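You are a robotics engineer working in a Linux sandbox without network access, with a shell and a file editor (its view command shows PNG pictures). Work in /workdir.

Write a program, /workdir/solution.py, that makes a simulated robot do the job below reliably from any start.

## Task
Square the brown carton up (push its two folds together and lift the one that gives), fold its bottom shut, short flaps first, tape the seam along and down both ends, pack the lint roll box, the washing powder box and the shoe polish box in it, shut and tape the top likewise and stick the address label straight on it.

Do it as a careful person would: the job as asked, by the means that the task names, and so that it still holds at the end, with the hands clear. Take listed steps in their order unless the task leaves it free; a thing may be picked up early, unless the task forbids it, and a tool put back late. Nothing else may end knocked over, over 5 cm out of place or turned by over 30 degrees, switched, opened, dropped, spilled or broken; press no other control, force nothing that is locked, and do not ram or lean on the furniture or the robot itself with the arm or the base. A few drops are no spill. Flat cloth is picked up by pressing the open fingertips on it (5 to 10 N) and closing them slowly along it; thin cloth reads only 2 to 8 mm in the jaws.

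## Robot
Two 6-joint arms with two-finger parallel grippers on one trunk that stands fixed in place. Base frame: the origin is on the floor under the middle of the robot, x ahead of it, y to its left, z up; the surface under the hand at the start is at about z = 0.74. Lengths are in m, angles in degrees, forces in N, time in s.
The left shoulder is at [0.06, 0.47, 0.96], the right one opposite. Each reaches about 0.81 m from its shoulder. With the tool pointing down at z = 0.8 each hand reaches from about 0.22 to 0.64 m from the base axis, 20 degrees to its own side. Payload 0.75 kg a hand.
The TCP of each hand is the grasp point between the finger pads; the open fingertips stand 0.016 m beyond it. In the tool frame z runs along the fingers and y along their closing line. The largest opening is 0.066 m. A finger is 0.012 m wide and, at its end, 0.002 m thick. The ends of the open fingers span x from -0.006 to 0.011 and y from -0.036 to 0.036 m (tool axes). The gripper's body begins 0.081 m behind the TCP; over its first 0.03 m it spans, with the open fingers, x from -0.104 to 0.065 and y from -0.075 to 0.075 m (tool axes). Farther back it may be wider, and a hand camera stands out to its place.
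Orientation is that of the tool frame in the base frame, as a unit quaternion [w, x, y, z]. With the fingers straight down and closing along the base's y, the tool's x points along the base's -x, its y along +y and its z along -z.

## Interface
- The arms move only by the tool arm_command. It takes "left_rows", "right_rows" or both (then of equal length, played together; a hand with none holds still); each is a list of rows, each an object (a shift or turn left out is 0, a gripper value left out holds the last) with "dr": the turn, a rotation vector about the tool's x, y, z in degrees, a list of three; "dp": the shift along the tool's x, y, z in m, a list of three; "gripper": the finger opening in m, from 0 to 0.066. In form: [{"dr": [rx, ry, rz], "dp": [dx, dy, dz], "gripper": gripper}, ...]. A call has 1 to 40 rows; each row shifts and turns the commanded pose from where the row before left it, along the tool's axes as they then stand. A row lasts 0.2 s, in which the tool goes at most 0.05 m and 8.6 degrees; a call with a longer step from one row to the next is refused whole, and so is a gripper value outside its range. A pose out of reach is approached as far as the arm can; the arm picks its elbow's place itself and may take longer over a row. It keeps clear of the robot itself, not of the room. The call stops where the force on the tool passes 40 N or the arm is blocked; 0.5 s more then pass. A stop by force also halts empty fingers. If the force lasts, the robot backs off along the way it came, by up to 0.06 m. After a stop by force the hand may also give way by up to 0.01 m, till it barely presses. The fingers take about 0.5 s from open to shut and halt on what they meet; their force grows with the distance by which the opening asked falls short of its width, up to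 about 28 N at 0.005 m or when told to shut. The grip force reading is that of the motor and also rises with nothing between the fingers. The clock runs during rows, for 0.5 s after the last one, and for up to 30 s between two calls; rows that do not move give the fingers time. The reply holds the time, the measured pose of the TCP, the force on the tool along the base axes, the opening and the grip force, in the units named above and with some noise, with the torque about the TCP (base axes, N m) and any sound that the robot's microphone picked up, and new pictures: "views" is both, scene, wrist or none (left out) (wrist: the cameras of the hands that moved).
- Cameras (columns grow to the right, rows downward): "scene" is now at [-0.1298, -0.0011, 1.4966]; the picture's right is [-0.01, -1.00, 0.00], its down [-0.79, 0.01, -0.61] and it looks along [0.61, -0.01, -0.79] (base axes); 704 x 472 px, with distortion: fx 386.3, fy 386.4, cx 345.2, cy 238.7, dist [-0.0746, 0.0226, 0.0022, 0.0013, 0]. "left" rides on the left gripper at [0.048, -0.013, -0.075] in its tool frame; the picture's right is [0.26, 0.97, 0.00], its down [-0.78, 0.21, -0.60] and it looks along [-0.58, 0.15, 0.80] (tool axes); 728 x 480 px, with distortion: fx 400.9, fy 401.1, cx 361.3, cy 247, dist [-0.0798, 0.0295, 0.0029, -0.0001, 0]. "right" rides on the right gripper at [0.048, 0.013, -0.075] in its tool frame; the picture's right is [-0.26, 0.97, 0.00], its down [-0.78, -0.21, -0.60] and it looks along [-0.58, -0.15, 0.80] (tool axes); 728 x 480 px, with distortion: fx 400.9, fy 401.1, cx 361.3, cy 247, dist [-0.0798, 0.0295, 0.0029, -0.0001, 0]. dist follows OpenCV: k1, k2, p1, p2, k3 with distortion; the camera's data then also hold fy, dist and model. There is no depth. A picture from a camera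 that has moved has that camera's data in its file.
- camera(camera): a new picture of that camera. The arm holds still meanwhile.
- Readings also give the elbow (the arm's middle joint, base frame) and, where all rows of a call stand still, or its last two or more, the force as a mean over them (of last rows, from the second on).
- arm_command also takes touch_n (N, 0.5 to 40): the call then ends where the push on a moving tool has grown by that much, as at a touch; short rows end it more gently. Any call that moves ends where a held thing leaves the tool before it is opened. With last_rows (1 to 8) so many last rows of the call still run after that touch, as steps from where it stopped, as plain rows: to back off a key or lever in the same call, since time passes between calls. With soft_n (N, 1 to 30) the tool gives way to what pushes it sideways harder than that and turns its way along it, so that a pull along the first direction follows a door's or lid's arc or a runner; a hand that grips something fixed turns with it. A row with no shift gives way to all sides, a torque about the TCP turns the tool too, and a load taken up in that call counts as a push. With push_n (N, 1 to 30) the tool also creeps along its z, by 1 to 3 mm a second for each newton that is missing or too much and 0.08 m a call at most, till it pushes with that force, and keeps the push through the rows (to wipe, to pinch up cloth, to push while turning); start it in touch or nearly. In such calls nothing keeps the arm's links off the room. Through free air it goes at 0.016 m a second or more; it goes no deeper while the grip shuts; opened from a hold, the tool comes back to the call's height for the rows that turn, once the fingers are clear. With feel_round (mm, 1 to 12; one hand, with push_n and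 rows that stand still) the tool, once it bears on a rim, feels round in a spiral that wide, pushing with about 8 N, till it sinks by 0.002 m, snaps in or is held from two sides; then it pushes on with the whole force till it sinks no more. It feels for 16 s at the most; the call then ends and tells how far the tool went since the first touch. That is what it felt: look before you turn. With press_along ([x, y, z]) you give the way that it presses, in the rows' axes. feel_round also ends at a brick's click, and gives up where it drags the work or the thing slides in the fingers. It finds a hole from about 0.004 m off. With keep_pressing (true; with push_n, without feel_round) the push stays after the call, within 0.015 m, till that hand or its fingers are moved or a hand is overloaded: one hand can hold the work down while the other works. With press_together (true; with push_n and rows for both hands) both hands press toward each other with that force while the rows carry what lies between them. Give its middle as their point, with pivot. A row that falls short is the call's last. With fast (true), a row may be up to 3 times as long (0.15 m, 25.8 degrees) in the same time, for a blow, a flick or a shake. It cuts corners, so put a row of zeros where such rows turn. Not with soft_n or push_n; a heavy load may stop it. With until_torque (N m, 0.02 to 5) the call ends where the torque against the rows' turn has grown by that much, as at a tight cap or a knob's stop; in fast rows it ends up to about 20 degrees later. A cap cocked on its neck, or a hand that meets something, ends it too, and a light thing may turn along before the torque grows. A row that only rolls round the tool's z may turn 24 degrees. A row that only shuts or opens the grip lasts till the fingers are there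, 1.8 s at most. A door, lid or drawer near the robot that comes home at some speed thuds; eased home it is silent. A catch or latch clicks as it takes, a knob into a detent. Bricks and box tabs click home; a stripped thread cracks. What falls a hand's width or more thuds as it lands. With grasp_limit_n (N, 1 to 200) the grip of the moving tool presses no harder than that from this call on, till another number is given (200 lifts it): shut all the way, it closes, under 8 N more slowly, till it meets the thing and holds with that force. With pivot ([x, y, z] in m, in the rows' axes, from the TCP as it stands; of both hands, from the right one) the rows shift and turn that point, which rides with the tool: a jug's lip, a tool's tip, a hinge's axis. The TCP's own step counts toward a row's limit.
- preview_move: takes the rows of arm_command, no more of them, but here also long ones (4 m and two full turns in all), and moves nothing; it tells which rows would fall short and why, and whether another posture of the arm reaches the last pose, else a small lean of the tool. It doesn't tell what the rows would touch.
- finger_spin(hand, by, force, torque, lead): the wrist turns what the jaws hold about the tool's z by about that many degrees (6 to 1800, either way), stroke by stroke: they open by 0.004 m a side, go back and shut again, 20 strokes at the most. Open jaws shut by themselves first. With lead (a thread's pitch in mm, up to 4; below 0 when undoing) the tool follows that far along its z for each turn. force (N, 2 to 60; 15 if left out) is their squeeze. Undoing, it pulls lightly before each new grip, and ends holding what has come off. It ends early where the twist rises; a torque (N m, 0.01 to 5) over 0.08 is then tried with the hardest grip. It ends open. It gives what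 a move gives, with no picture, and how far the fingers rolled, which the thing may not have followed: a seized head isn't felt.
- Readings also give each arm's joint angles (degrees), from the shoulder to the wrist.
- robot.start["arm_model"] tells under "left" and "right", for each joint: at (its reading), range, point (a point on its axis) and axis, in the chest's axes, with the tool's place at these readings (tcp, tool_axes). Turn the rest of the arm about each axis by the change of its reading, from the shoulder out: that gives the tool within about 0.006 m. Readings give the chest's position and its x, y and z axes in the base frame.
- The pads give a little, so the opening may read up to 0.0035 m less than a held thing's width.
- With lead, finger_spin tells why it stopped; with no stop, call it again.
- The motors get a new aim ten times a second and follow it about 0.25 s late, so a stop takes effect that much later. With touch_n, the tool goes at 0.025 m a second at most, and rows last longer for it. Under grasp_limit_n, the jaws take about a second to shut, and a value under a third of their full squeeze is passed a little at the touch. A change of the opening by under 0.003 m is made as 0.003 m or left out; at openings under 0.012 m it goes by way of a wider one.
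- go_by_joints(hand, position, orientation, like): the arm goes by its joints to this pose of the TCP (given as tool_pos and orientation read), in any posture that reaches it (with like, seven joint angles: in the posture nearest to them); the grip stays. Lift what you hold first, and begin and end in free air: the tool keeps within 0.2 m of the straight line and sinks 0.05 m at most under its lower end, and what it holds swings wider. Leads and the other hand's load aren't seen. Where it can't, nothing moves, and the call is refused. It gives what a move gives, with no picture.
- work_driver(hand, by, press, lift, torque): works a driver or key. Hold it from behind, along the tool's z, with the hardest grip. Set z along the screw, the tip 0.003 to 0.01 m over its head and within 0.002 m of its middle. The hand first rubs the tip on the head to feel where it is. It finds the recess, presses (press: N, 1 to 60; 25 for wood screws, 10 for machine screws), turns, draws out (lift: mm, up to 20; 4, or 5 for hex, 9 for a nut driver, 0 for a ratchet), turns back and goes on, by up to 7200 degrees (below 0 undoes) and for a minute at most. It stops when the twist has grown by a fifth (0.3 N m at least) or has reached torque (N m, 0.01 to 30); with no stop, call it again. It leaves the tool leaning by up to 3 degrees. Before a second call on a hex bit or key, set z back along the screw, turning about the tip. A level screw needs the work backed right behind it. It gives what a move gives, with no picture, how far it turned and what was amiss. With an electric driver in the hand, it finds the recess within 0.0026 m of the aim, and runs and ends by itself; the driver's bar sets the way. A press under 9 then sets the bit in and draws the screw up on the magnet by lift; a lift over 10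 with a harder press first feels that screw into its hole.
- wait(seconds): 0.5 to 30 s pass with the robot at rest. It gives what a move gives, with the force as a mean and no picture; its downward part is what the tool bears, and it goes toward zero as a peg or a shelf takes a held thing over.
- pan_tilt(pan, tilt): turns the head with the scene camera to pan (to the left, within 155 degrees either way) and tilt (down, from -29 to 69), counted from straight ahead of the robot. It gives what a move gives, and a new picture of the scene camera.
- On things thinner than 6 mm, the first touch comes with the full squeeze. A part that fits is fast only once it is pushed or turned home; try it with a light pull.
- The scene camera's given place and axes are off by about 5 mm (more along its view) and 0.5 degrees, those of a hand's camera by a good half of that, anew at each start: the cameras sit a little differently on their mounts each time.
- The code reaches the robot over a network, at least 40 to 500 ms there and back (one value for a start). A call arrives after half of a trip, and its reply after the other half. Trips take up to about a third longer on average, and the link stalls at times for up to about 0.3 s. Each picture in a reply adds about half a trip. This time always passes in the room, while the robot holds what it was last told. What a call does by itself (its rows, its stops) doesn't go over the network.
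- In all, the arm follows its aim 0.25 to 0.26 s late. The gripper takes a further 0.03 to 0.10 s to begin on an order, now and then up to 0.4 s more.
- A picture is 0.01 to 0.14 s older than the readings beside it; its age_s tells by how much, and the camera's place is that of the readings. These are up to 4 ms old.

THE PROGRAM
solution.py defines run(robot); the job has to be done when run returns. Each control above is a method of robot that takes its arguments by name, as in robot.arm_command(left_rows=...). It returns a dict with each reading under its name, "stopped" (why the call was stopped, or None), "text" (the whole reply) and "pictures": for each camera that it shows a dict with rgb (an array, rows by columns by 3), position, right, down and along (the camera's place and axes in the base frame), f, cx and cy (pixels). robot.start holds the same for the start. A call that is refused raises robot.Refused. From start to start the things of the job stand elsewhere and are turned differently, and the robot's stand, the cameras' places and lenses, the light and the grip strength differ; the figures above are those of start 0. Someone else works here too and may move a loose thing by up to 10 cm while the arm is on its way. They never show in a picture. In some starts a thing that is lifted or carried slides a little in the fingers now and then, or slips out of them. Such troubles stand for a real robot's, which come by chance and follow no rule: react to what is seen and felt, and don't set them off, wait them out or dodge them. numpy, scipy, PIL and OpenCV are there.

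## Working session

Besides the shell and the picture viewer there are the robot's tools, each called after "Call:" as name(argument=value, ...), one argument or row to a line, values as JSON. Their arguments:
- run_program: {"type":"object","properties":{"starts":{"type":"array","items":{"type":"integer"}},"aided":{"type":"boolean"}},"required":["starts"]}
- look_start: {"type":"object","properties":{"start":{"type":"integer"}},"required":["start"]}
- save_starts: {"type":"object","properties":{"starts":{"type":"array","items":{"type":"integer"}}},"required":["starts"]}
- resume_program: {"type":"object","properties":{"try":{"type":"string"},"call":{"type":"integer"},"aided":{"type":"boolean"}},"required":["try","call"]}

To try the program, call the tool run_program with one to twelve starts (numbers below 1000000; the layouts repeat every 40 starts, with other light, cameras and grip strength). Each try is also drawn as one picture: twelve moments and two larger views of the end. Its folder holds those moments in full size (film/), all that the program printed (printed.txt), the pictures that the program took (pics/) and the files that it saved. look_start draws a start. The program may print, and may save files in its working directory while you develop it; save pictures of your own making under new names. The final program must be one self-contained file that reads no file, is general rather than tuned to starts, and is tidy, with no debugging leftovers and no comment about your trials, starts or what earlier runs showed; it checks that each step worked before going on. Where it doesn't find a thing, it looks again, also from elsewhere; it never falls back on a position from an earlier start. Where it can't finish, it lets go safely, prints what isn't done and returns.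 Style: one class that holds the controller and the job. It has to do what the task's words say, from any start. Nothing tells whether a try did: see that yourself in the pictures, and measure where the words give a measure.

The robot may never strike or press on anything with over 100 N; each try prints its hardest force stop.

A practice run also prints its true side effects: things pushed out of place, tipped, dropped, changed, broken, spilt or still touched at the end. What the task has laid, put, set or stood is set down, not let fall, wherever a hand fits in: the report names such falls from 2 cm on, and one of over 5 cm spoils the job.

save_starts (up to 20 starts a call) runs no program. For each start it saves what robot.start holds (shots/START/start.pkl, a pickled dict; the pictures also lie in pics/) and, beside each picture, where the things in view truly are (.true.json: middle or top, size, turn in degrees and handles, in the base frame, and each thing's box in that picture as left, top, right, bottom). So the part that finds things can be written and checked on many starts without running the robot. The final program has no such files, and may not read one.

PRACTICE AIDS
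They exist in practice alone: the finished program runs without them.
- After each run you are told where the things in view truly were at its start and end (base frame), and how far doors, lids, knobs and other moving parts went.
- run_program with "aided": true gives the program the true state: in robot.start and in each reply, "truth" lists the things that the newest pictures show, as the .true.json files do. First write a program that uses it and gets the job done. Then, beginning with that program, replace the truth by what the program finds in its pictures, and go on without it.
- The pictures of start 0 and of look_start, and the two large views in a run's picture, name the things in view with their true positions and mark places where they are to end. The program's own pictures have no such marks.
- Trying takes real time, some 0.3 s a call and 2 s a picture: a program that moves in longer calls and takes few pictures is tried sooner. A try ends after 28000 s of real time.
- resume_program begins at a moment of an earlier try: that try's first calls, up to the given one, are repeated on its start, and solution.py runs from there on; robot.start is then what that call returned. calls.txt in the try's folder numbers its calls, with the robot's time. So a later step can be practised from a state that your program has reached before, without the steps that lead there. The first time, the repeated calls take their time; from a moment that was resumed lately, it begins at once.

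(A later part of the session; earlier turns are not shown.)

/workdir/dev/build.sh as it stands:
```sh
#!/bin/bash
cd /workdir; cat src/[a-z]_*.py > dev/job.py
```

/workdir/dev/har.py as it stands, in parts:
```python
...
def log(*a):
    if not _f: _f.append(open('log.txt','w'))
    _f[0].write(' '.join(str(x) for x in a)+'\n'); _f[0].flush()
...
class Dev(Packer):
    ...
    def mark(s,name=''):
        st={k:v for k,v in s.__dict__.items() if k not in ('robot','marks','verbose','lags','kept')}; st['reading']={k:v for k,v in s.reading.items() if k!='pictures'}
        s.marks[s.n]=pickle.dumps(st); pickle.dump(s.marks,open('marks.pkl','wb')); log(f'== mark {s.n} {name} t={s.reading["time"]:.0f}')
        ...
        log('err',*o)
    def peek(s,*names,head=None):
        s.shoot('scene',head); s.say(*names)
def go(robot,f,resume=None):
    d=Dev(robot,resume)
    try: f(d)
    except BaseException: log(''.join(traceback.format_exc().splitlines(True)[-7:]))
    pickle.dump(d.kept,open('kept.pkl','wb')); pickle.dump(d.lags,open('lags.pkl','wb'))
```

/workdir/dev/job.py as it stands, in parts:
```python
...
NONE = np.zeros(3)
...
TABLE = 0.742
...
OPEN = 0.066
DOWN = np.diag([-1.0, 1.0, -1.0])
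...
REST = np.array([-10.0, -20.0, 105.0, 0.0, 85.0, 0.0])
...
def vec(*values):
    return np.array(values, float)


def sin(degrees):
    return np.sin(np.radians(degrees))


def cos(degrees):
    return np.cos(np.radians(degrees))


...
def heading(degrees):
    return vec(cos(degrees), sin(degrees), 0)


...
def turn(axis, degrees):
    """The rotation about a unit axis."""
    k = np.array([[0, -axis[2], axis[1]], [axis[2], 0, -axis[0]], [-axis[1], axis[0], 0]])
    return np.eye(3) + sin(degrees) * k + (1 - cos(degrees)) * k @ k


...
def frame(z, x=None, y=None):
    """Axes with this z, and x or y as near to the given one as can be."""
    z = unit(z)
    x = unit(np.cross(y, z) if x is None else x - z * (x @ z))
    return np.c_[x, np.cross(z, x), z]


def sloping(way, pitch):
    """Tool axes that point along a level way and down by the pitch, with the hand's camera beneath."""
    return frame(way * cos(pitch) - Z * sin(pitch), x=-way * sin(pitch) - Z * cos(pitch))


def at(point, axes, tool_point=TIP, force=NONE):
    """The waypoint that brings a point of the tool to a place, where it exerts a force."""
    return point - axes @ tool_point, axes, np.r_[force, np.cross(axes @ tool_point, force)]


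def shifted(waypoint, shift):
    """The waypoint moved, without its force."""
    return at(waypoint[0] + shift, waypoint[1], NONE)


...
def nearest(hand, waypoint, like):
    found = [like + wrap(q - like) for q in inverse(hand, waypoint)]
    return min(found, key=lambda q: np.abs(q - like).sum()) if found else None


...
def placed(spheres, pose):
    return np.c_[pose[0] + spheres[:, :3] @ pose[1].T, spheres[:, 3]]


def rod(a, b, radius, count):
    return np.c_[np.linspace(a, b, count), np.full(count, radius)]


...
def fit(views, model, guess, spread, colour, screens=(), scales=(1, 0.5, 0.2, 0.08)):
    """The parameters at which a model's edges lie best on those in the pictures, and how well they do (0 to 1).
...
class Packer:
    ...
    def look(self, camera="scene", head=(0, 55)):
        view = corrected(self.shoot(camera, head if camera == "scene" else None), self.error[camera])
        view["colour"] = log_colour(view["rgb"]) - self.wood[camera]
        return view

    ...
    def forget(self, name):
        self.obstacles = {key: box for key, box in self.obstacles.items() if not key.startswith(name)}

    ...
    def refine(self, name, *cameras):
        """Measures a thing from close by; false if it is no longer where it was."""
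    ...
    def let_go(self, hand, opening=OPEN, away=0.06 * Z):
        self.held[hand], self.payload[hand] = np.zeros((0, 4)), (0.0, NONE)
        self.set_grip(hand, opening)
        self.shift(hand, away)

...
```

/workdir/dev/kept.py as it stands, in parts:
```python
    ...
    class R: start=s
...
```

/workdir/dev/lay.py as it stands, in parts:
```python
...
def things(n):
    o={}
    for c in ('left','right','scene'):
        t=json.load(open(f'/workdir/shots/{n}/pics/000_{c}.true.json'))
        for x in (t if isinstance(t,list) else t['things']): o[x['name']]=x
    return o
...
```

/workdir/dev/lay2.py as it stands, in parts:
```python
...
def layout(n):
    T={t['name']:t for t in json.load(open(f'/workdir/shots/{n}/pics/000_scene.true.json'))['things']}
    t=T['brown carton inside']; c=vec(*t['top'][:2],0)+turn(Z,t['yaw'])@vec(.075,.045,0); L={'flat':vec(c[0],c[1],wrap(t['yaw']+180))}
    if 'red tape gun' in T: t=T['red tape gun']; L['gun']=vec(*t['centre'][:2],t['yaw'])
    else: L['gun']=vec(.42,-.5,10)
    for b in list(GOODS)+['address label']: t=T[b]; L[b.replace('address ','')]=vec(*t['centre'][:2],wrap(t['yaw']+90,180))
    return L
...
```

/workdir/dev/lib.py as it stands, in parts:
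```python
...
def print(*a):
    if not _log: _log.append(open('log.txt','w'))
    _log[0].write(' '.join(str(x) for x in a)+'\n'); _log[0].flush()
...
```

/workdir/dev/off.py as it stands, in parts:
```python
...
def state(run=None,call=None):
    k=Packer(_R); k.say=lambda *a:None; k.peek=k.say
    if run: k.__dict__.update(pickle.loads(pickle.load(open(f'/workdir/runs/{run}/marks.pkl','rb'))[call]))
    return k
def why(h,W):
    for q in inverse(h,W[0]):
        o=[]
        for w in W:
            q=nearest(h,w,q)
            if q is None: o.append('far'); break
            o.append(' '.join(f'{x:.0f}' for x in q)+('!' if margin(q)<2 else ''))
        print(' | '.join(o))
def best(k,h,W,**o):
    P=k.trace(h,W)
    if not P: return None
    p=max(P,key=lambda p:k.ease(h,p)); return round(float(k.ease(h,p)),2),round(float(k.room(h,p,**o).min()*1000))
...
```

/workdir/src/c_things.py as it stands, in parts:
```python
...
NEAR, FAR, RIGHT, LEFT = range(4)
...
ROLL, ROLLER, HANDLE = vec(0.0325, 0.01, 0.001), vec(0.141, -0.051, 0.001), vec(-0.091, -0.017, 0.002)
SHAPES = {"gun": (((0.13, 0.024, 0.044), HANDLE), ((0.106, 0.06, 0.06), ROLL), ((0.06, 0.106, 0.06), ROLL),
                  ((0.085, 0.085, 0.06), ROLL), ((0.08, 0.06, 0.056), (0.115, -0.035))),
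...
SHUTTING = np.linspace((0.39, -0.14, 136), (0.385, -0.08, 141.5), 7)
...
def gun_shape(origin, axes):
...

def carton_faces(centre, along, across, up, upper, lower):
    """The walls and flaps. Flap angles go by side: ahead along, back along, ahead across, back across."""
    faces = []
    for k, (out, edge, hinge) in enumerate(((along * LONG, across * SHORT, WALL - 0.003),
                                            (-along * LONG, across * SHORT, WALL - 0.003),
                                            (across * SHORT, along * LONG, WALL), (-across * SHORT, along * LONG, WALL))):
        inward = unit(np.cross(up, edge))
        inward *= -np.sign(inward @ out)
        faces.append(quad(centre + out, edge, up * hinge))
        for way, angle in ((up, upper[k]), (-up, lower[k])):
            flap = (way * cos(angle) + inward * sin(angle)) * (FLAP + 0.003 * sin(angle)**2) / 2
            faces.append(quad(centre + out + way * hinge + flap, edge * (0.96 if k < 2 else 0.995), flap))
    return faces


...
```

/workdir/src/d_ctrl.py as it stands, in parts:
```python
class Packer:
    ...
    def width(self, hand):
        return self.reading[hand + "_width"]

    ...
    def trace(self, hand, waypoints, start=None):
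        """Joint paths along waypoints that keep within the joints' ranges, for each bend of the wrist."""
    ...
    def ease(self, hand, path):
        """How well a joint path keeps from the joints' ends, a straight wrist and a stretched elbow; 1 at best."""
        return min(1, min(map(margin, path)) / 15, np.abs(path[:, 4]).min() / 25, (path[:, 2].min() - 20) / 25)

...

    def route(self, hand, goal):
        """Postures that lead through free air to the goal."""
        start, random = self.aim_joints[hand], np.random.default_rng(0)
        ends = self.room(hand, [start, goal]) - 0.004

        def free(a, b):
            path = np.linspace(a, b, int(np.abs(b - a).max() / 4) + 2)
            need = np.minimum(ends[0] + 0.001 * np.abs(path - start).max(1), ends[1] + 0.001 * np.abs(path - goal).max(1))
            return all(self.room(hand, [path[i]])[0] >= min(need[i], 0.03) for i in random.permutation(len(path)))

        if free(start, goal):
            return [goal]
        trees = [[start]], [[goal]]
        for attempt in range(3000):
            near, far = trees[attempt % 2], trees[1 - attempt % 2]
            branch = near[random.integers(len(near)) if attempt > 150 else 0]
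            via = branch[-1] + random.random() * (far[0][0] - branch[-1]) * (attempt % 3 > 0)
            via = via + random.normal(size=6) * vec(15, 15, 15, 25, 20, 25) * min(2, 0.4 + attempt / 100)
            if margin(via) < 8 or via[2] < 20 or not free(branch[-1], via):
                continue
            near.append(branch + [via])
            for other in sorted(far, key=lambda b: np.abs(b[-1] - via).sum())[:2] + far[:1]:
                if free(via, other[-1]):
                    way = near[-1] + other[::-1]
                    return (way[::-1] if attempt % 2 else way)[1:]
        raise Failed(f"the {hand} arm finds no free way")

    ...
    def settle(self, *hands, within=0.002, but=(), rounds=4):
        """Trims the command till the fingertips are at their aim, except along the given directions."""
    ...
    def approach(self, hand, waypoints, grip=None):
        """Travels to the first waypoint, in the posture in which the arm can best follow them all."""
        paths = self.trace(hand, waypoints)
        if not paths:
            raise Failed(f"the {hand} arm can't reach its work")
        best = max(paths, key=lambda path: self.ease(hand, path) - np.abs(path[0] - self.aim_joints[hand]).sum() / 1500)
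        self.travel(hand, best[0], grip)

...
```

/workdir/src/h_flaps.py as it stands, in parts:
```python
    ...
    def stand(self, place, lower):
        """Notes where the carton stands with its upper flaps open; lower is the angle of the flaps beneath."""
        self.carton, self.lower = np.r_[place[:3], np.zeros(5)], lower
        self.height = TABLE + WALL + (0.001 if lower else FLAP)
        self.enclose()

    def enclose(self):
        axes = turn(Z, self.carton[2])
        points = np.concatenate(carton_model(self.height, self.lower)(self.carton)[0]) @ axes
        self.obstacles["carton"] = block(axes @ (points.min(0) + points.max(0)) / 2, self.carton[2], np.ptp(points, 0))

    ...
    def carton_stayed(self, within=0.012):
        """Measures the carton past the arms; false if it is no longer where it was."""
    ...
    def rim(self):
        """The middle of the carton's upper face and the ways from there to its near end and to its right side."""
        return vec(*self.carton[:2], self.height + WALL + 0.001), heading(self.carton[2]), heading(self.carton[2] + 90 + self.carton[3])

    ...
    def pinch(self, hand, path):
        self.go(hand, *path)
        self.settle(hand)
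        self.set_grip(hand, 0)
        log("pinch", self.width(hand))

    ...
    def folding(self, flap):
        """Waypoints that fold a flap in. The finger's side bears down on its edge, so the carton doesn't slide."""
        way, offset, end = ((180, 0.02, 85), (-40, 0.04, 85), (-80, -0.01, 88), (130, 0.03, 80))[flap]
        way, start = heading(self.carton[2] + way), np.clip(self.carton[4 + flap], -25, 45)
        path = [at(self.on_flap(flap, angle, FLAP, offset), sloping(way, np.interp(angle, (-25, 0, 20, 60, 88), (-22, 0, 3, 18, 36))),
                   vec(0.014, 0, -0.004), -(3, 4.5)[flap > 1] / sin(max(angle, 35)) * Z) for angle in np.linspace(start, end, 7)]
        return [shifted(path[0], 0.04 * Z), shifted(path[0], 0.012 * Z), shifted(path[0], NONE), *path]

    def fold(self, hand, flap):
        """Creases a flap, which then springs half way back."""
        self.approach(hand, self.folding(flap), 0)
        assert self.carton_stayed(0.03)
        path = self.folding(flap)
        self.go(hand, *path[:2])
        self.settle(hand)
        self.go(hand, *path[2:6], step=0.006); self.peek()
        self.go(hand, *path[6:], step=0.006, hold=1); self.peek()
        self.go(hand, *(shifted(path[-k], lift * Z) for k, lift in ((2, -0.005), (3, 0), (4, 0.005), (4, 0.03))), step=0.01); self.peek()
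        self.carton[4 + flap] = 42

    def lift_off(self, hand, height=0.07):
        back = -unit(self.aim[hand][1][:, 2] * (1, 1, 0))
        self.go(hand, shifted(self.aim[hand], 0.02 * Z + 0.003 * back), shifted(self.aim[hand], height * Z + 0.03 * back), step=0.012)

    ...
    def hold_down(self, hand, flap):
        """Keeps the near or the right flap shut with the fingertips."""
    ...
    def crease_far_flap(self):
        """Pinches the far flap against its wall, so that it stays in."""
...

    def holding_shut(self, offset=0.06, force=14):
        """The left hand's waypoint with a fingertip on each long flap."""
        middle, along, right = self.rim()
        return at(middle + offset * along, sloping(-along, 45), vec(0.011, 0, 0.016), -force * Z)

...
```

```bash
cd /workdir && python - <<'E'
s=open('src/h_flaps.py').read()
a=s.index('    def holding_shut')
s=s[:a]+'''    def straddling(self):
        """Waypoints that press the left flap shut too, with a fingertip of the left hand on each long flap."""
        middle, along, right = self.rim()
        holds = [at(middle + 0.065 * along, sloping(heading(self.carton[2] + way), pitch), vec(0.011, 0, 0.016), -14 * Z)
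                 for way, pitch in ((185, 58), (195, 58), (195, 35))]
        return self.easiest("left", [[shifted(hold, z * Z - t * right) for z, t in ((0.09, 0.014), (0.04, 0.014), (0.02, 0.004), (0, 0))]
                                     + [hold] for hold in holds])

    def fold_flaps(self):
        """Folds the upper flaps in, the short ones first; the left hand ends holding them shut."""
        self.fold("left", NEAR)
        self.hold_down("left", NEAR)
        self.let_go("right", away=0.055 * Z)
        self.fold("right", FAR)
        self.crease_far_flap(); self.mark("far")
        self.fold("right", RIGHT)
        self.hold_down("right", RIGHT)
        self.lift_off("left", 0.11); self.mark("right")
        self.shut_left_flap()

    def shut_left_flap(self):
        self.fold("left", LEFT)
        self.approach("left", self.straddling(), OPEN)
        assert self.carton_stayed(0.03)
        path = self.straddling()
        self.go("left", path[0])
        self.settle("left")
        self.go("left", *path[1:], step=0.008, hold=1); self.peek()
        self.lift_off("right")
        self.carton[4:] = 90
        self.enclose()
'''
s=s.replace("((180, 0.02, 85),","((180, 0.01, 62),")
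s=s.replace("self.carton[4 + flap] = 42","self.carton[4 + flap] = 40")
open('src/h_flaps.py','w').write(s)
s=open('src/d_ctrl.py').read()
s=s.replace('''    def route(self''','''    def easiest(self, hand, choices, enough=0.6):
        """The first list of waypoints that the arm follows with enough ease, or else the one with the most."""
        return max(choices, key=lambda waypoints: min(enough, max((self.ease(hand, path) for path in self.trace(hand, waypoints)), default=-9)))

    def route(self''')
open('src/d_ctrl.py','w').write(s)
s=open('src/c_things.py').read()
s=s.replace('''def carton_faces''','''def gun_in_hand(p):
    """The gun's origin and axes in the tool's: p is its swing, lean and twist in the jaws and its slip along x and z."""
    axes = (turn(Z, p[1]) @ turn(X, p[2]) @ turn(Y, p[0] - 90) @ DOWN @ turn(Z, 180)).T
    return -axes @ (GRIP + vec(p[3], 0, p[4])), axes


def carton_faces''')
s=s.replace('''SHAPES = {''','''GRIP, ROLLER_RADIUS = vec(-0.105, -0.018, -0.001), 0.0125
GUN_SPHERES = np.r_[[(*(ROLL + 0.03 * heading(a)), 0.027) for a in range(0, 360, 45)],
                    rod(ROLLER - 0.018 * Z, ROLLER + 0.018 * Z, 0.014, 3), rod((-0.15, -0.017, 0), (0.11, -0.03, 0), 0.016, 8)]
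SHAPES = {''')
open('src/c_things.py','w').write(s)
open('src/i_tape.py','w').write('''
    # Taping

    def gun_path(self, place):
        """Waypoints that take the lying gun by its handle and raise it about its nose, so that it swings down in the jaws."""
        nose = vec(*place[:2], TABLE + 0.029) + turn(Z, place[2]) @ (GRIP + 0.25 * X)

        def raised(angle, side, yaw, slew):
            axes = turn(Z, place[2] + yaw + slew * angle / 70)
            return at(nose + turn(Z, place[2] + slew * angle / 70) @ vec(-cos(angle), 0, sin(angle)) * 0.25,
                      axes @ turn(X, side * (1 - angle / 70)) @ turn(Y, 15 - 0.35 * angle) @ DOWN @ turn(Z, 180), NONE)

        arcs = [[raised(angle, *(way * vec(*choice))) for angle in (0, 15, 35, 55, 70)]
                for choice in ((0, 0, 0), (0, 0, 12), (-3, 2, 14), (-6, 4, 16)) for way in (1, -1)]
        return self.easiest("right", [[shifted(arc[0], 0.08 * Z), *arc, shifted(arc[-1], 0.09 * Z)] for arc in arcs], 0.3)

    def hold_gun(self, pose):
        self.gun = vec(*pose)
        origin, axes = gun_in_hand(self.gun)
        self.held["right"], self.payload["right"] = placed(GUN_SPHERES, (origin, axes)), (4.0, origin + axes @ vec(0.02, -0.01, 0))

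    def dangling(self, pitch):
        """The waypoint at which the gun hangs beside the carton, in line with the seam."""
        return at(vec(0.45, -0.45, 1.1), sloping(heading(self.carton[2] - 90), pitch), NONE)

    def twirling(self, first):
        """Waypoints that roll the right hand from a waypoint to where the gun dangles, the way that its wrist allows."""
        rolled = at(self.dangling(90)[0], frame(-Z, x=first[1][:, 0]), NONE)
        middle = at(rolled[0], frame(-Z, x=Y * np.sign(nearest("right", rolled, REST)[5])), NONE)
        return [rolled, middle, self.dangling(90)]

    def measure_gun(self):
        """Finds how the gun sits in the jaws; false if it isn't there."""
        place, axes, _ = self.pose("right")

        def model(p):
            origin, turned = gun_in_hand(p)
            return gun_shape(place + axes @ origin, axes @ turned)

        views = [self.look(head=(-25, 38))]
        pose, quality = max((fit(views, model, self.gun + vec(swing, 0, 0, 0, 0), (5, 5, 4, 0.006, 0.003), "gun")
                             for swing in (0, -8, 8)), key=lambda found: found[1])
        log("gun", pose, quality); self.gun_truth()
        if quality > 0.15:
            self.hold_gun(pose)
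        return quality > 0.15

    def take_gun(self):
        self.approach("right", self.gun_path(self.things["gun"]), 0.055)
        assert self.refine("gun", "right", "scene")
        path = self.gun_path(self.things["gun"])
        self.go("right", shifted(path[1], 0.04 * Z))
        self.settle("right")
        self.pinch("right", path[1:2])
        self.forget("gun")
        self.hold_gun((15, 0, 0, 0, 0))
        self.go("right", *path[2:], step=0.015)
        self.go("right", *self.twirling(path[-1]), self.dangling(60), step=0.015); self.peek(head=(-25, 38)); self.gun_truth()
        self.go("right", self.dangling(19), angle=3, hold=2); self.peek(head=(-25, 38)); self.gun_truth()
        self.hold_gun((50, 0, 0, 0, 0))
        self.go("right", self.dangling(40), angle=3, hold=2)
        self.measure_gun()

    def rolling(self, s, z, lean, play, push=0.0, press=0.0):
        """The waypoint with the roller's axis at s along the seam and z over it. The gun leans back, by play in the jaws."""
        middle, along, right = self.rim()
        origin, axes = gun_in_hand((self.gun[0], play, *self.gun[2:]))
        return at(middle + s * along + z * Z, frame(heading(self.carton[2] + 90), x=along * sin(lean) - Z * cos(lean)) @ axes.T,
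                  origin + axes @ ROLLER, push * along - press * Z)
''')
s=open('dev/har.py').read()
s=s.replace('''    def peek(''','''    def gun_truth(s):
        g=s.truth['red tape gun']; p,R,_=s.pose('right'); v=R.T@(np.array(g['centre'])-g['handles'][0]); o=R.T@(np.array(g['centre'])-p)
        sw=np.degrees(np.arctan2(v[0],v[2])); ln=np.degrees(np.arcsin(v[1]/np.linalg.norm(v)))+10.25
        A=gun_in_hand((sw,ln,0,0,0))[1]; rol=p+R@(o+A@ROLLER); c=s.truth['brown carton']; a=heading(c['yaw']+180); a=a*np.sign(a@heading(s.carton[2])); r=np.cross(Z,a)
        m=np.array(c['centre']); m=m-r*.076*np.sign((m-s.rim()[0])@r); m[2]=s.rim()[0][2]
        log(f'#{s.n} T gun sw {sw:.1f} play {ln:.1f} grip',(-A.T@o-GRIP).round(3),'roller s,t,z',vec((rol-m)@a,(rol-m)@r,(rol-m)[2]),f'lean {np.degrees(np.arcsin((R@A)[:,0]@a)):.0f}','C',m[:2],c['yaw'],c.get('tilt'),f"w{s.width('right')}",'e',((s.aim['right'][0]-p)*1000).round().astype(int))
    def peek(''')
open('dev/har.py','w').write(s)
E
dev/build.sh; cat > tmp/a.py <<'E'
import sys; sys.path.insert(0,'/workdir/dev')
from off import *
from lay2 import layout
d=state('095_start0',219); o=[]
for n in range(40):
    W=d.gun_path(layout(n)['gun']); P=d.trace('right',W); W2=W+d.twirling(W[-1])+[d.dangling(19)]; Q=d.trace('right',W2)
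    o.append(f"{n}: {[(round(float(d.ease('right',p)),1),int(p[0][4]),int(p[0][5])) for p in P]} {len(Q)}")
print(' | '.join(o)); why('right',W2)
for pl in (SHUTTING[0],SHUTTING[-1]):
  for low in (0,90):
    d.stand(pl,low); W=d.straddling(); print(best(d,'left',W,ignore=['carton'],partner=False),W[0][1][:,2])
E
python tmp/a.py
```

```text
0: [] 0 | 1: [] 0 | 2: [(0.5, 61, -165)] 1 | 3: [(0.7, 59, 162)] 1 | 4: [] 0 | 5: [(0.6, 60, 163)] 1 | 6: [] 0 | 7: [] 0 | 8: [] 0 | 9: [(0.6, 60, 163)] 1 | 10: [] 0 | 11: [(0.6, 60, 163)] 1 | 12: [(0.6, 60, 163)] 1 | 13: [] 0 | 14: [(0.6, 60, 163)] 1 | 15: [(0.4, 59, 166)] 0 | 16: [] 0 | 17: [] 0 | 18: [] 0 | 19: [] 0 | 20: [(0.7, 59, -161)] 0 | 21: [] 0 | 22: [] 0 | 23: [(0.6, 60, 163)] 1 | 24: [(0.3, 59, -168)] 0 | 25: [] 0 | 26: [(0.3, 59, -168)] 0 | 27: [(0.2, 60, 170)] 0 | 28: [] 0 | 29: [] 0 | 30: [(0.4, 64, 167)] 1 | 31: [(0.6, 68, -165)] 0 | 32: [(0.8, 61, 160)] 1 | 33: [(0.6, 60, 163)] 1 | 34: [] 0 | 35: [] 0 | 36: [(0.6, 60, 163)] 1 | 37: [(0.8, 64, -160)] 0 | 38: [(0.6, 62, -163)] 0 | 39: [] 0
-5 14 116 2 65 -175! | -5 25 119 2 51 -175! | -5 14 119 1 57 -174! | -5 7 110 0 65 -174! | -5 9 95 -0 72 -174! | -6 16 80 -1 75 -175! | -6 17 61 -1 93 -175! | 3 7 74 0 99 -166 | 3 7 74 0 99 -87 | 3 7 74 0 99 -45 | -25 -10 120 77 68 -104
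-5 14 116 -178 -65 5! | -5 25 119 -178 -51 5! | -5 14 119 -179 -57 6! | -5 7 110 -180 -65 6! | -5 9 95 -180 -72 6! | -6 16 80 -181 -75 5! | -6 17 61 -181 -93 5! | 3 7 74 -180 -99 14! | 3 7 74 -180 -99 93! | 3 7 74 -180 -99 135! | -25 -10 120 -103 -68 76
(0.9, 165) [ 0.4118 -0.3335 -0.848 ]
(1.0, 105) [ 0.4118 -0.3335 -0.848 ]
(1.0, 159) [ 0.4419 -0.2925 -0.848 ]
(1.0, 96) [ 0.4419 -0.2925 -0.848 ]
```

```bash
cd /workdir && ls && wc -l src/*.py dev/*.py && cat dev/build.sh && cat src/a_head.py
```

```text
dev
pics
runs
shots
solution.py
src
start0
tmp
   347 src/a_head.py
   178 src/b_see.py
   106 src/c_things.py
   295 src/d_ctrl.py
    82 src/e_look.py
   138 src/f_boxes.py
   156 src/g_square.py
   216 src/h_flaps.py
    69 src/i_tape.py
    65 dev/ba.py
    19 dev/base0.py
    18 dev/cam.py
    29 dev/err.py
    10 dev/film.py
    24 dev/fit.py
    10 dev/fric.py
    67 dev/har.py
    18 dev/hgrid.py
  1587 dev/job.py
    33 dev/kept.py
    52 dev/kin.py
     7 dev/lags.py
    23 dev/lay.py
    26 dev/lay2.py
   210 dev/lib.py
    17 dev/mont.py
    28 dev/off.py
    26 dev/pick.py
    23 dev/plan40.py
    25 dev/t40.py
    17 dev/topview.py
  3921 total
#!/bin/bash
cd /workdir; cat src/[a-z]_*.py > dev/job.py
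"""Erects, packs, tapes and labels a carton with two soft six-joint arms and three cameras."""
import itertools

import cv2
import numpy as np
from scipy import optimize, sparse
import scipy.sparse.linalg
from scipy.spatial.transform import Rotation

X, Y, Z = np.eye(3)
NONE = np.zeros(3)
HANDS = ("left", "right")
SIDE = {"left": -1, "right": 1}
OTHER = {"left": "right", "right": "left"}
TABLE = 0.742
PLATFORM = np.array([[-0.4, -0.7, 0.833], [0.19, -0.7, 0.833], [0.19, 0.7, 0.833], [-0.4, 0.7, 0.833]])

# The joints: range, stiffness (N m a degree), lag by friction (degrees) and sag under the arm's weight (degrees a N m).
LIMITS = np.array([[-175, 175], [-104, 70], [2, 178], [-175, 175], [-105, 126], [-175, 175]], float)
STIFFNESS = np.array([1.25, 4.6, 4.0, 1.0, 1.6, 0.2])
FRICTION = np.array([0.15, 0.66, 0.42, 0.18, 0.24, 0.19])
SAG = np.array([0.0, 0.13, 0.115, 0.95, 0.45, 1.0])
UPPER_ARM, FOREARM, WRIST = np.array([0.06, 0.0, 0.3]), 0.3, 0.1998
OPEN = 0.066
DOWN = np.diag([-1.0, 1.0, -1.0])
TIP = np.array([0.0025, 0.0, 0.015])
FOLD_TIP = {"left": np.array([0.0025, -0.002, 0.016]), "right": np.array([0.0025, -0.016, 0.016])}
FOLD_OPENING = {"left": 0.0, "right": 0.032}
REST = np.array([-10.0, -20.0, 105.0, 0.0, 85.0, 0.0])
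SURVEY = np.array([[-7, 30, 63, 29, 110, -61], [58, 24, 70, -51, 63, -114], [79, -45, 154, -102, 31, -116],
                   [78, -18, 119, 153, -79, -157], [42, 35, 37, 11, 71, 128], [-40, -40, 145, 75, 90, 70],
                   [-29, -28, 150, -129, -88, 126], [40, -10, 105, 0, 85, 10]], float)


class Failed(Exception):
    """A step of the job could not be done."""


def vec(*values):
    return np.array(values, float)


def sin(degrees):
    return np.sin(np.radians(degrees))


def cos(degrees):
    return np.cos(np.radians(degrees))


def unit(v):
    return np.asarray(v, float) / np.linalg.norm(v)


def wrap(degrees, period=360):
    return (degrees + period / 2) % period - period / 2


def heading(degrees):
    return vec(cos(degrees), sin(degrees), 0)


def azimuth(v):
    return np.degrees(np.arctan2(v[1], v[0]))


def turn(axis, degrees):
    """The rotation about a unit axis."""
    k = np.array([[0, -axis[2], axis[1]], [axis[2], 0, -axis[0]], [-axis[1], axis[0], 0]])
    return np.eye(3) + sin(degrees) * k + (1 - cos(degrees)) * k @ k


def to_vector(rotation):
    return Rotation.from_matrix(rotation).as_rotvec(degrees=True)


def from_vector(degrees):
    angle = np.linalg.norm(degrees)
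    return turn(degrees / angle, angle) if angle > 1e-9 else np.eye(3)


def frame(z, x=None, y=None):
    """Axes with this z, and x or y as near to the given one as can be."""
    z = unit(z)
    x = unit(np.cross(y, z) if x is None else x - z * (x @ z))
    return np.c_[x, np.cross(z, x), z]


def sloping(way, pitch):
    """Tool axes that point along a level way and down by the pitch, with the hand's camera beneath."""
    return frame(way * cos(pitch) - Z * sin(pitch), x=-way * sin(pitch) - Z * cos(pitch))


def at(point, axes, tool_point=TIP, force=NONE):
    """The waypoint that brings a point of the tool to a place, where it exerts a force."""
    return point - axes @ tool_point, axes, np.r_[force, np.cross(axes @ tool_point, force)]


def shifted(waypoint, shift):
    """The waypoint moved, without its force."""
    return at(waypoint[0] + shift, waypoint[1], NONE)


def loaded(waypoint, force, tool_point=TIP):
    """The waypoint with a further force."""
    return waypoint[0], waypoint[1], waypoint[2] + at(NONE, waypoint[1], tool_point, force)[2]


def between(a, b, share):
    return (a[0] + (b[0] - a[0]) * share, a[1] @ from_vector(to_vector(a[1].T @ b[1]) * share),
            a[2] + (b[2] - a[2]) * share)


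def steps(a, b, step, angle):
    return max(1, int(np.ceil(max(np.linalg.norm(b[0] - a[0]) / step,
                                  np.linalg.norm(to_vector(a[1].T @ b[1])) / angle) - 1e-6)))


def shoulder(hand):
    return vec(0.06, -0.47 * SIDE[hand], 0.96)


def forward(hand, q):
    """The TCP, the tool's axes, the elbow and the wrist at these joint angles."""
    s = SIDE[hand]
    axes = turn(Z, s * q[0]) @ turn(Y, q[1])
    elbow = shoulder(hand) + axes @ UPPER_ARM
    axes = axes @ turn(Y, q[2])
    wrist = elbow + axes[:, 2] * FOREARM
    axes = axes @ turn(Z, s * q[3]) @ turn(Y, q[4]) @ turn(Z, s * q[5])
    return wrist + axes[:, 2] * WRIST, axes, elbow, wrist


def inverse(hand, waypoint):
    """The joint angles for a pose, with the wrist bent either way; none if it is out of reach."""
    s, upper = SIDE[hand], np.linalg.norm(UPPER_ARM)
    w = waypoint[0] - waypoint[1][:, 2] * WRIST - shoulder(hand)
    d = np.linalg.norm(w)
    if not 0.1 < d < upper + FOREARM - 0.008:
        return []
    slope = np.degrees(np.arctan2(np.hypot(w[0], w[1]), w[2]))
    lift = slope - np.degrees(np.arccos((upper**2 + d * d - FOREARM**2) / (2 * upper * d))
                              + np.arctan2(UPPER_ARM[0], UPPER_ARM[2]))
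    pitch = slope + np.degrees(np.arccos((FOREARM**2 + d * d - upper**2) / (2 * FOREARM * d)))
    m = (turn(Z, azimuth(w)) @ turn(Y, pitch)).T @ waypoint[1]
    bend = np.degrees(np.arccos(np.clip(m[2, 2], -1, 1)))
    return [vec(s * azimuth(w), lift, pitch - lift, s * azimuth(k * m[:, 2]), k * bend,
                s * azimuth((-k * m[2, 0], k * m[2, 1]))) for k in (1, -1)]


def nearest(hand, waypoint, like):
    found = [like + wrap(q - like) for q in inverse(hand, waypoint)]
    return min(found, key=lambda q: np.abs(q - like).sum()) if found else None


def margin(q):
    return min((q - LIMITS[:, 0]).min(), (LIMITS[:, 1] - q).min())


def jacobian(hand, q):
    """The TCP's shift and turn for a turn of each joint (radians)."""
    s = SIDE[hand]
    tcp, axes, elbow, wrist = forward(hand, q)
    base = turn(Z, s * q[0])
    fore = base @ turn(Y, q[1] + q[2])
    turns = np.array([s * Z, base[:, 1], base[:, 1], s * fore[:, 2], (fore @ turn(Z, s * q[3]))[:, 1], s * axes[:, 2]])
    places = np.array([shoulder(hand), shoulder(hand), elbow, wrist, wrist, wrist])
    return np.c_[np.cross(turns, tcp - places), turns].T


def own_weight(hand, q):
    """The torque with which each joint holds the arm up."""
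    tcp, axes, elbow, wrist = forward(hand, q)
    torque = np.zeros(6)
    for weight, centre, joints in ((7.8, (shoulder(hand) + elbow) / 2, 2), (8.8, (elbow + wrist) / 2, 3),
                                   (8.3, wrist + axes @ vec(-0.012, 0, 0.085), 6)):
        torque[:joints] += (jacobian(hand, q).T @ np.r_[weight * Z, np.cross(centre - tcp, weight * Z)])[:joints]
    return torque


def project(view, points):
    """The pixels (column, row) of points; those outside the lens's field land far off the picture."""
    local = (np.asarray(points) - view["place"]) @ view["axes"]
    depth = np.maximum(local[..., 2], 1e-3)
    x, y = np.clip(local[..., 0] / depth, -2, 2), np.clip(local[..., 1] / depth, -2, 2)
    k1, k2, p1, p2, k3 = view["dist"]
    r2 = x * x + y * y
    gain = 1 + r2 * (k1 + r2 * (k2 + r2 * k3))
    return np.stack([view["f"] * (x * gain + 2 * p1 * x * y + p2 * (r2 + 2 * x * x)) + view["cx"],
                     view["fy"] * (y * gain + p1 * (r2 + 2 * y * y) + 2 * p2 * x * y) + view["cy"]], -1)


def undistort(view, pixels):
    """The rays through pixels in the camera's axes, with z = 1."""
    lens = np.array([[view["f"], 0, view["cx"]], [0, view["fy"], view["cy"]], [0, 0, 1.0]])
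    flat = cv2.undistortPoints(np.asarray(pixels, float).reshape(-1, 1, 2), lens, np.asarray(view["dist"], float))
    return np.c_[flat.reshape(-1, 2), np.ones(len(flat))]


def on_level(view, pixels, z):
    rays = undistort(view, pixels) @ view["axes"].T
    return view["place"] + rays * ((z - view["place"][2]) / np.minimum(rays[:, 2], -1e-3))[:, None]


def corrected(shot, error):
    """A picture with its camera's true pose, given six joint offsets and the mount's shift and turn."""
    place, axes = shot["place"], shot["axes"]
    if shot["camera"] in HANDS:
        read, true = forward(shot["camera"], shot["q"]), forward(shot["camera"], shot["q"] + error[:6])
        change = true[1] @ read[1].T
        place, axes = true[0] + change @ (place - read[0]), change @ axes
    return {**shot, "place": place + axes @ error[6:9], "axes": axes @ from_vector(error[9:])}


def feature_tracks(shots):
    """Points seen in three pictures or more, each as a list of (picture, ray in its camera's axes)."""
    sift, found = cv2.SIFT_create(1500, contrastThreshold=0.02), []
    for shot in shots:
        zoom = 2 if shot["camera"] == "scene" else 1
        grey = cv2.resize(cv2.cvtColor(shot["rgb"], cv2.COLOR_RGB2GRAY), None, fx=zoom, fy=zoom,
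                          interpolation=cv2.INTER_CUBIC)
        lit = (cv2.blur(grey, (15, 15)) > 0.35 * np.percentile(grey, 85)).astype(np.uint8)
        keys, marks = sift.detectAndCompute(grey, cv2.erode(lit, np.ones((9, 9), np.uint8)))
        pixels = (np.array([k.pt for k in keys] or [(0, 0)]) + 0.5) / zoom - 0.5
        found.append((marks, undistort(shot, pixels), on_level(shot, pixels, TABLE + 0.03)))
    parent = {}

    def root(node):
        while parent.setdefault(node, node) != node:
            node = parent[node]
        return node

    for i, j in itertools.combinations(range(len(shots)), 2):
        if shots[i]["camera"] == shots[j]["camera"] == "scene" or min(len(found[i][1]), len(found[j][1])) < 12:
            continue
        pairs = np.array([(a.queryIdx, a.trainIdx) for a, b in cv2.BFMatcher().knnMatch(found[i][0], found[j][0], 2)
                          if a.distance < 0.75 * b.distance], int).reshape(-1, 2)
        pairs = pairs[np.linalg.norm(found[i][2][pairs[:, 0]] - found[j][2][pairs[:, 1]], axis=1) < 0.25]
        if len(pairs) >= 12:
            good = cv2.findEssentialMat(found[i][1][pairs[:, 0], :2], found[j][1][pairs[:, 1], :2], np.eye(3),
                                        cv2.RANSAC, 0.999, 0.003)[1]
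            if good is not None and np.count_nonzero(good) >= 10:
                for a, b in pairs[good.ravel() > 0]:
                    parent[root((i, a))] = root((j, b))
    groups = {}
    for node in list(parent):
        groups.setdefault(root(node), []).append(node)
    return [[(i, found[i][1][k]) for i, k in group] for group in groups.values()
            if len({i for i, _ in group}) == len(group) >= 3]


def meeting_point(places, directions):
    across = np.eye(3) - directions[:, :, None] * directions[:, None, :] / (directions**2).sum(1)[:, None, None]
    return np.linalg.solve(across.sum(0) + 1e-9 * np.eye(3), np.einsum("nij,nj->i", across, places))


def adjust_bundle(shots):
    """The errors of the arms and camera mounts that make the pictures agree, and each camera's count of good points."""
    cameras, tracks, points = HANDS + ("scene",), [], []
    for track in feature_tracks(shots):
        point = meeting_point(np.array([shots[i]["place"] for i, _ in track]),
                              np.array([shots[i]["axes"] @ ray for i, ray in track]))
        if 0.2 < point[0] < 1.0 and 0.66 < point[2] < 1.05:
            tracks.append(track)
            points.append(point)
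    if len(tracks) < 50:
        raise Failed("the cameras see too little to be calibrated")
    seen_in = np.array([i for track in tracks for i, _ in track])
    which = np.array([n for n, track in enumerate(tracks) for _ in track])
    rays = np.array([ray[:2] for track in tracks for _, ray in track])
    owner = np.array([cameras.index(shot["camera"]) for shot in shots])
    spread = np.outer((1, 1, 2), (0.6, 0.4, 0.4, 2, 2, 1.5, 0.0025, 0.0025, 0.0035, 0.2, 0.2, 0.2))
    prior = np.r_[(0.7 / spread.ravel())**2, np.full(3 * len(points), 10.0)]
    columns = np.repeat(np.c_[owner[seen_in, None] * 12 + np.arange(12), 36 + which[:, None] * 3 + np.arange(3)], 2, 0)
    errors, points = np.zeros((3, 12)), np.array(points)

    def misfit(error, point):
        views = [corrected(shot, error[k]) for shot, k in zip(shots, owner)]
        local = np.einsum("nji,nj->ni", np.array([v["axes"] for v in views])[seen_in],
                          point[which] - np.array([v["place"] for v in views])[seen_in])
        return (local[:, :2] / local[:, 2:] - rays) * 400

    for tolerance in np.maximum(25 * 0.75**np.arange(20), 0.7):
        miss = misfit(errors, points)
        weight = 1 / np.sqrt(1 + (miss**2).sum(1, keepdims=True) / tolerance**2)
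        slopes = [misfit(errors + 1e-5 * e, points) for e in np.eye(12)]
        slopes += [misfit(errors, points + 1e-5 * e) for e in np.eye(3)]
        slopes = np.stack([(s - miss) * weight / 1e-5 for s in slopes], -1)
        system = sparse.csr_matrix((slopes.ravel(), (np.repeat(np.arange(miss.size), 15), columns.ravel())),
                                   shape=(miss.size, len(prior)))
        change = sparse.linalg.spsolve((system.T @ system + sparse.diags(prior)).tocsc(),
                                       system.T @ (miss * weight).ravel()
                                       + prior * np.r_[errors.ravel(), np.zeros(points.size)])
        errors, points = errors - change[:36].reshape(3, 12), points - change[36:].reshape(-1, 3)
    good = np.linalg.norm(misfit(errors, points), axis=1) < 1.2
    return dict(zip(cameras, errors)), np.bincount(owner[seen_in][good], minlength=3)


def block(centre, yaw, size):
    """An upright box as an obstacle: its middle, axes and half size."""
    return np.array(centre, float), turn(Z, yaw), np.array(size, float) / 2


def on_table(place, size, offset=(0, 0)):
    """A block on the table; place is x, y and heading, and the offset goes along and across that heading."""
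    return block(vec(*place[:2], TABLE + size[2] / 2) + turn(Z, place[2]) @ vec(*offset[:2], 0), place[2], size)


def gap_to(spheres, box):
    """The least distance of spheres (rows of x, y, z, radius) from a box."""
    out = np.abs((spheres[:, :3] - box[0]) @ box[1]) - box[2]
    return (np.linalg.norm(np.maximum(out, 0), axis=1) + np.minimum(out.max(1), 0) - spheres[:, 3]).min()


def footprint(box):
    """Points round the sides of an upright box, as spheres 5 mm over the table."""
    corners = box[0] + np.array([(-1, -1, 0), (1, -1, 0), (1, 1, 0), (-1, 1, 0)]) * box[2] @ box[1].T
    ring = np.linspace(corners, np.roll(corners, -1, 0), 8, endpoint=False).reshape(-1, 3)
    return np.c_[ring[:, :2], np.full((len(ring), 2), (TABLE + 0.005, 0))]


def clearance(things, zones):
    """The least distance over the table between small blocks and larger ones."""
    points = np.concatenate([footprint(thing) for thing in things])
    return min((gap_to(points, zone) for zone in zones), default=1.0)


def gap_between(a, b):
    return (np.linalg.norm(a[:, None, :3] - b[None, :, :3], axis=2) - a[:, 3:] - b[:, 3]).min()


def hand_spheres(opening):
    """The fingers (first ten rows), rail, cameras and wrist as spheres in the tool's axes."""
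    finger = ((0.0025, 0.001, 0.010, 0.005), (0.002, 0.002, -0.004, 0.009), (0, 0.004, -0.02, 0.014),
              (0, 0.006, -0.04, 0.02), (0, 0.008, -0.062, 0.025))
    return np.array([(x, s * (opening / 2 + y), z, r) for x, y, z, r in finger for s in (-1, 1)]
                    + [(x, y, -0.097, 0.017) for x in (-0.012, 0.012) for y in np.linspace(-0.06, 0.06, 5)]
                    + [(0.046, -0.01, -0.094, 0.018), (0.046, 0.01, -0.094, 0.018), (-0.055, 0, -0.12, 0.028),
                       (-0.086, 0, -0.118, 0.028), (0, 0, -0.135, 0.04), (0, 0, -0.17, 0.035), (0, 0, -0.2, 0.04)])


def placed(spheres, pose):
    return np.c_[pose[0] + spheres[:, :3] @ pose[1].T, spheres[:, 3]]


def rod(a, b, radius, count):
    return np.c_[np.linspace(a, b, count), np.full(count, radius)]
```

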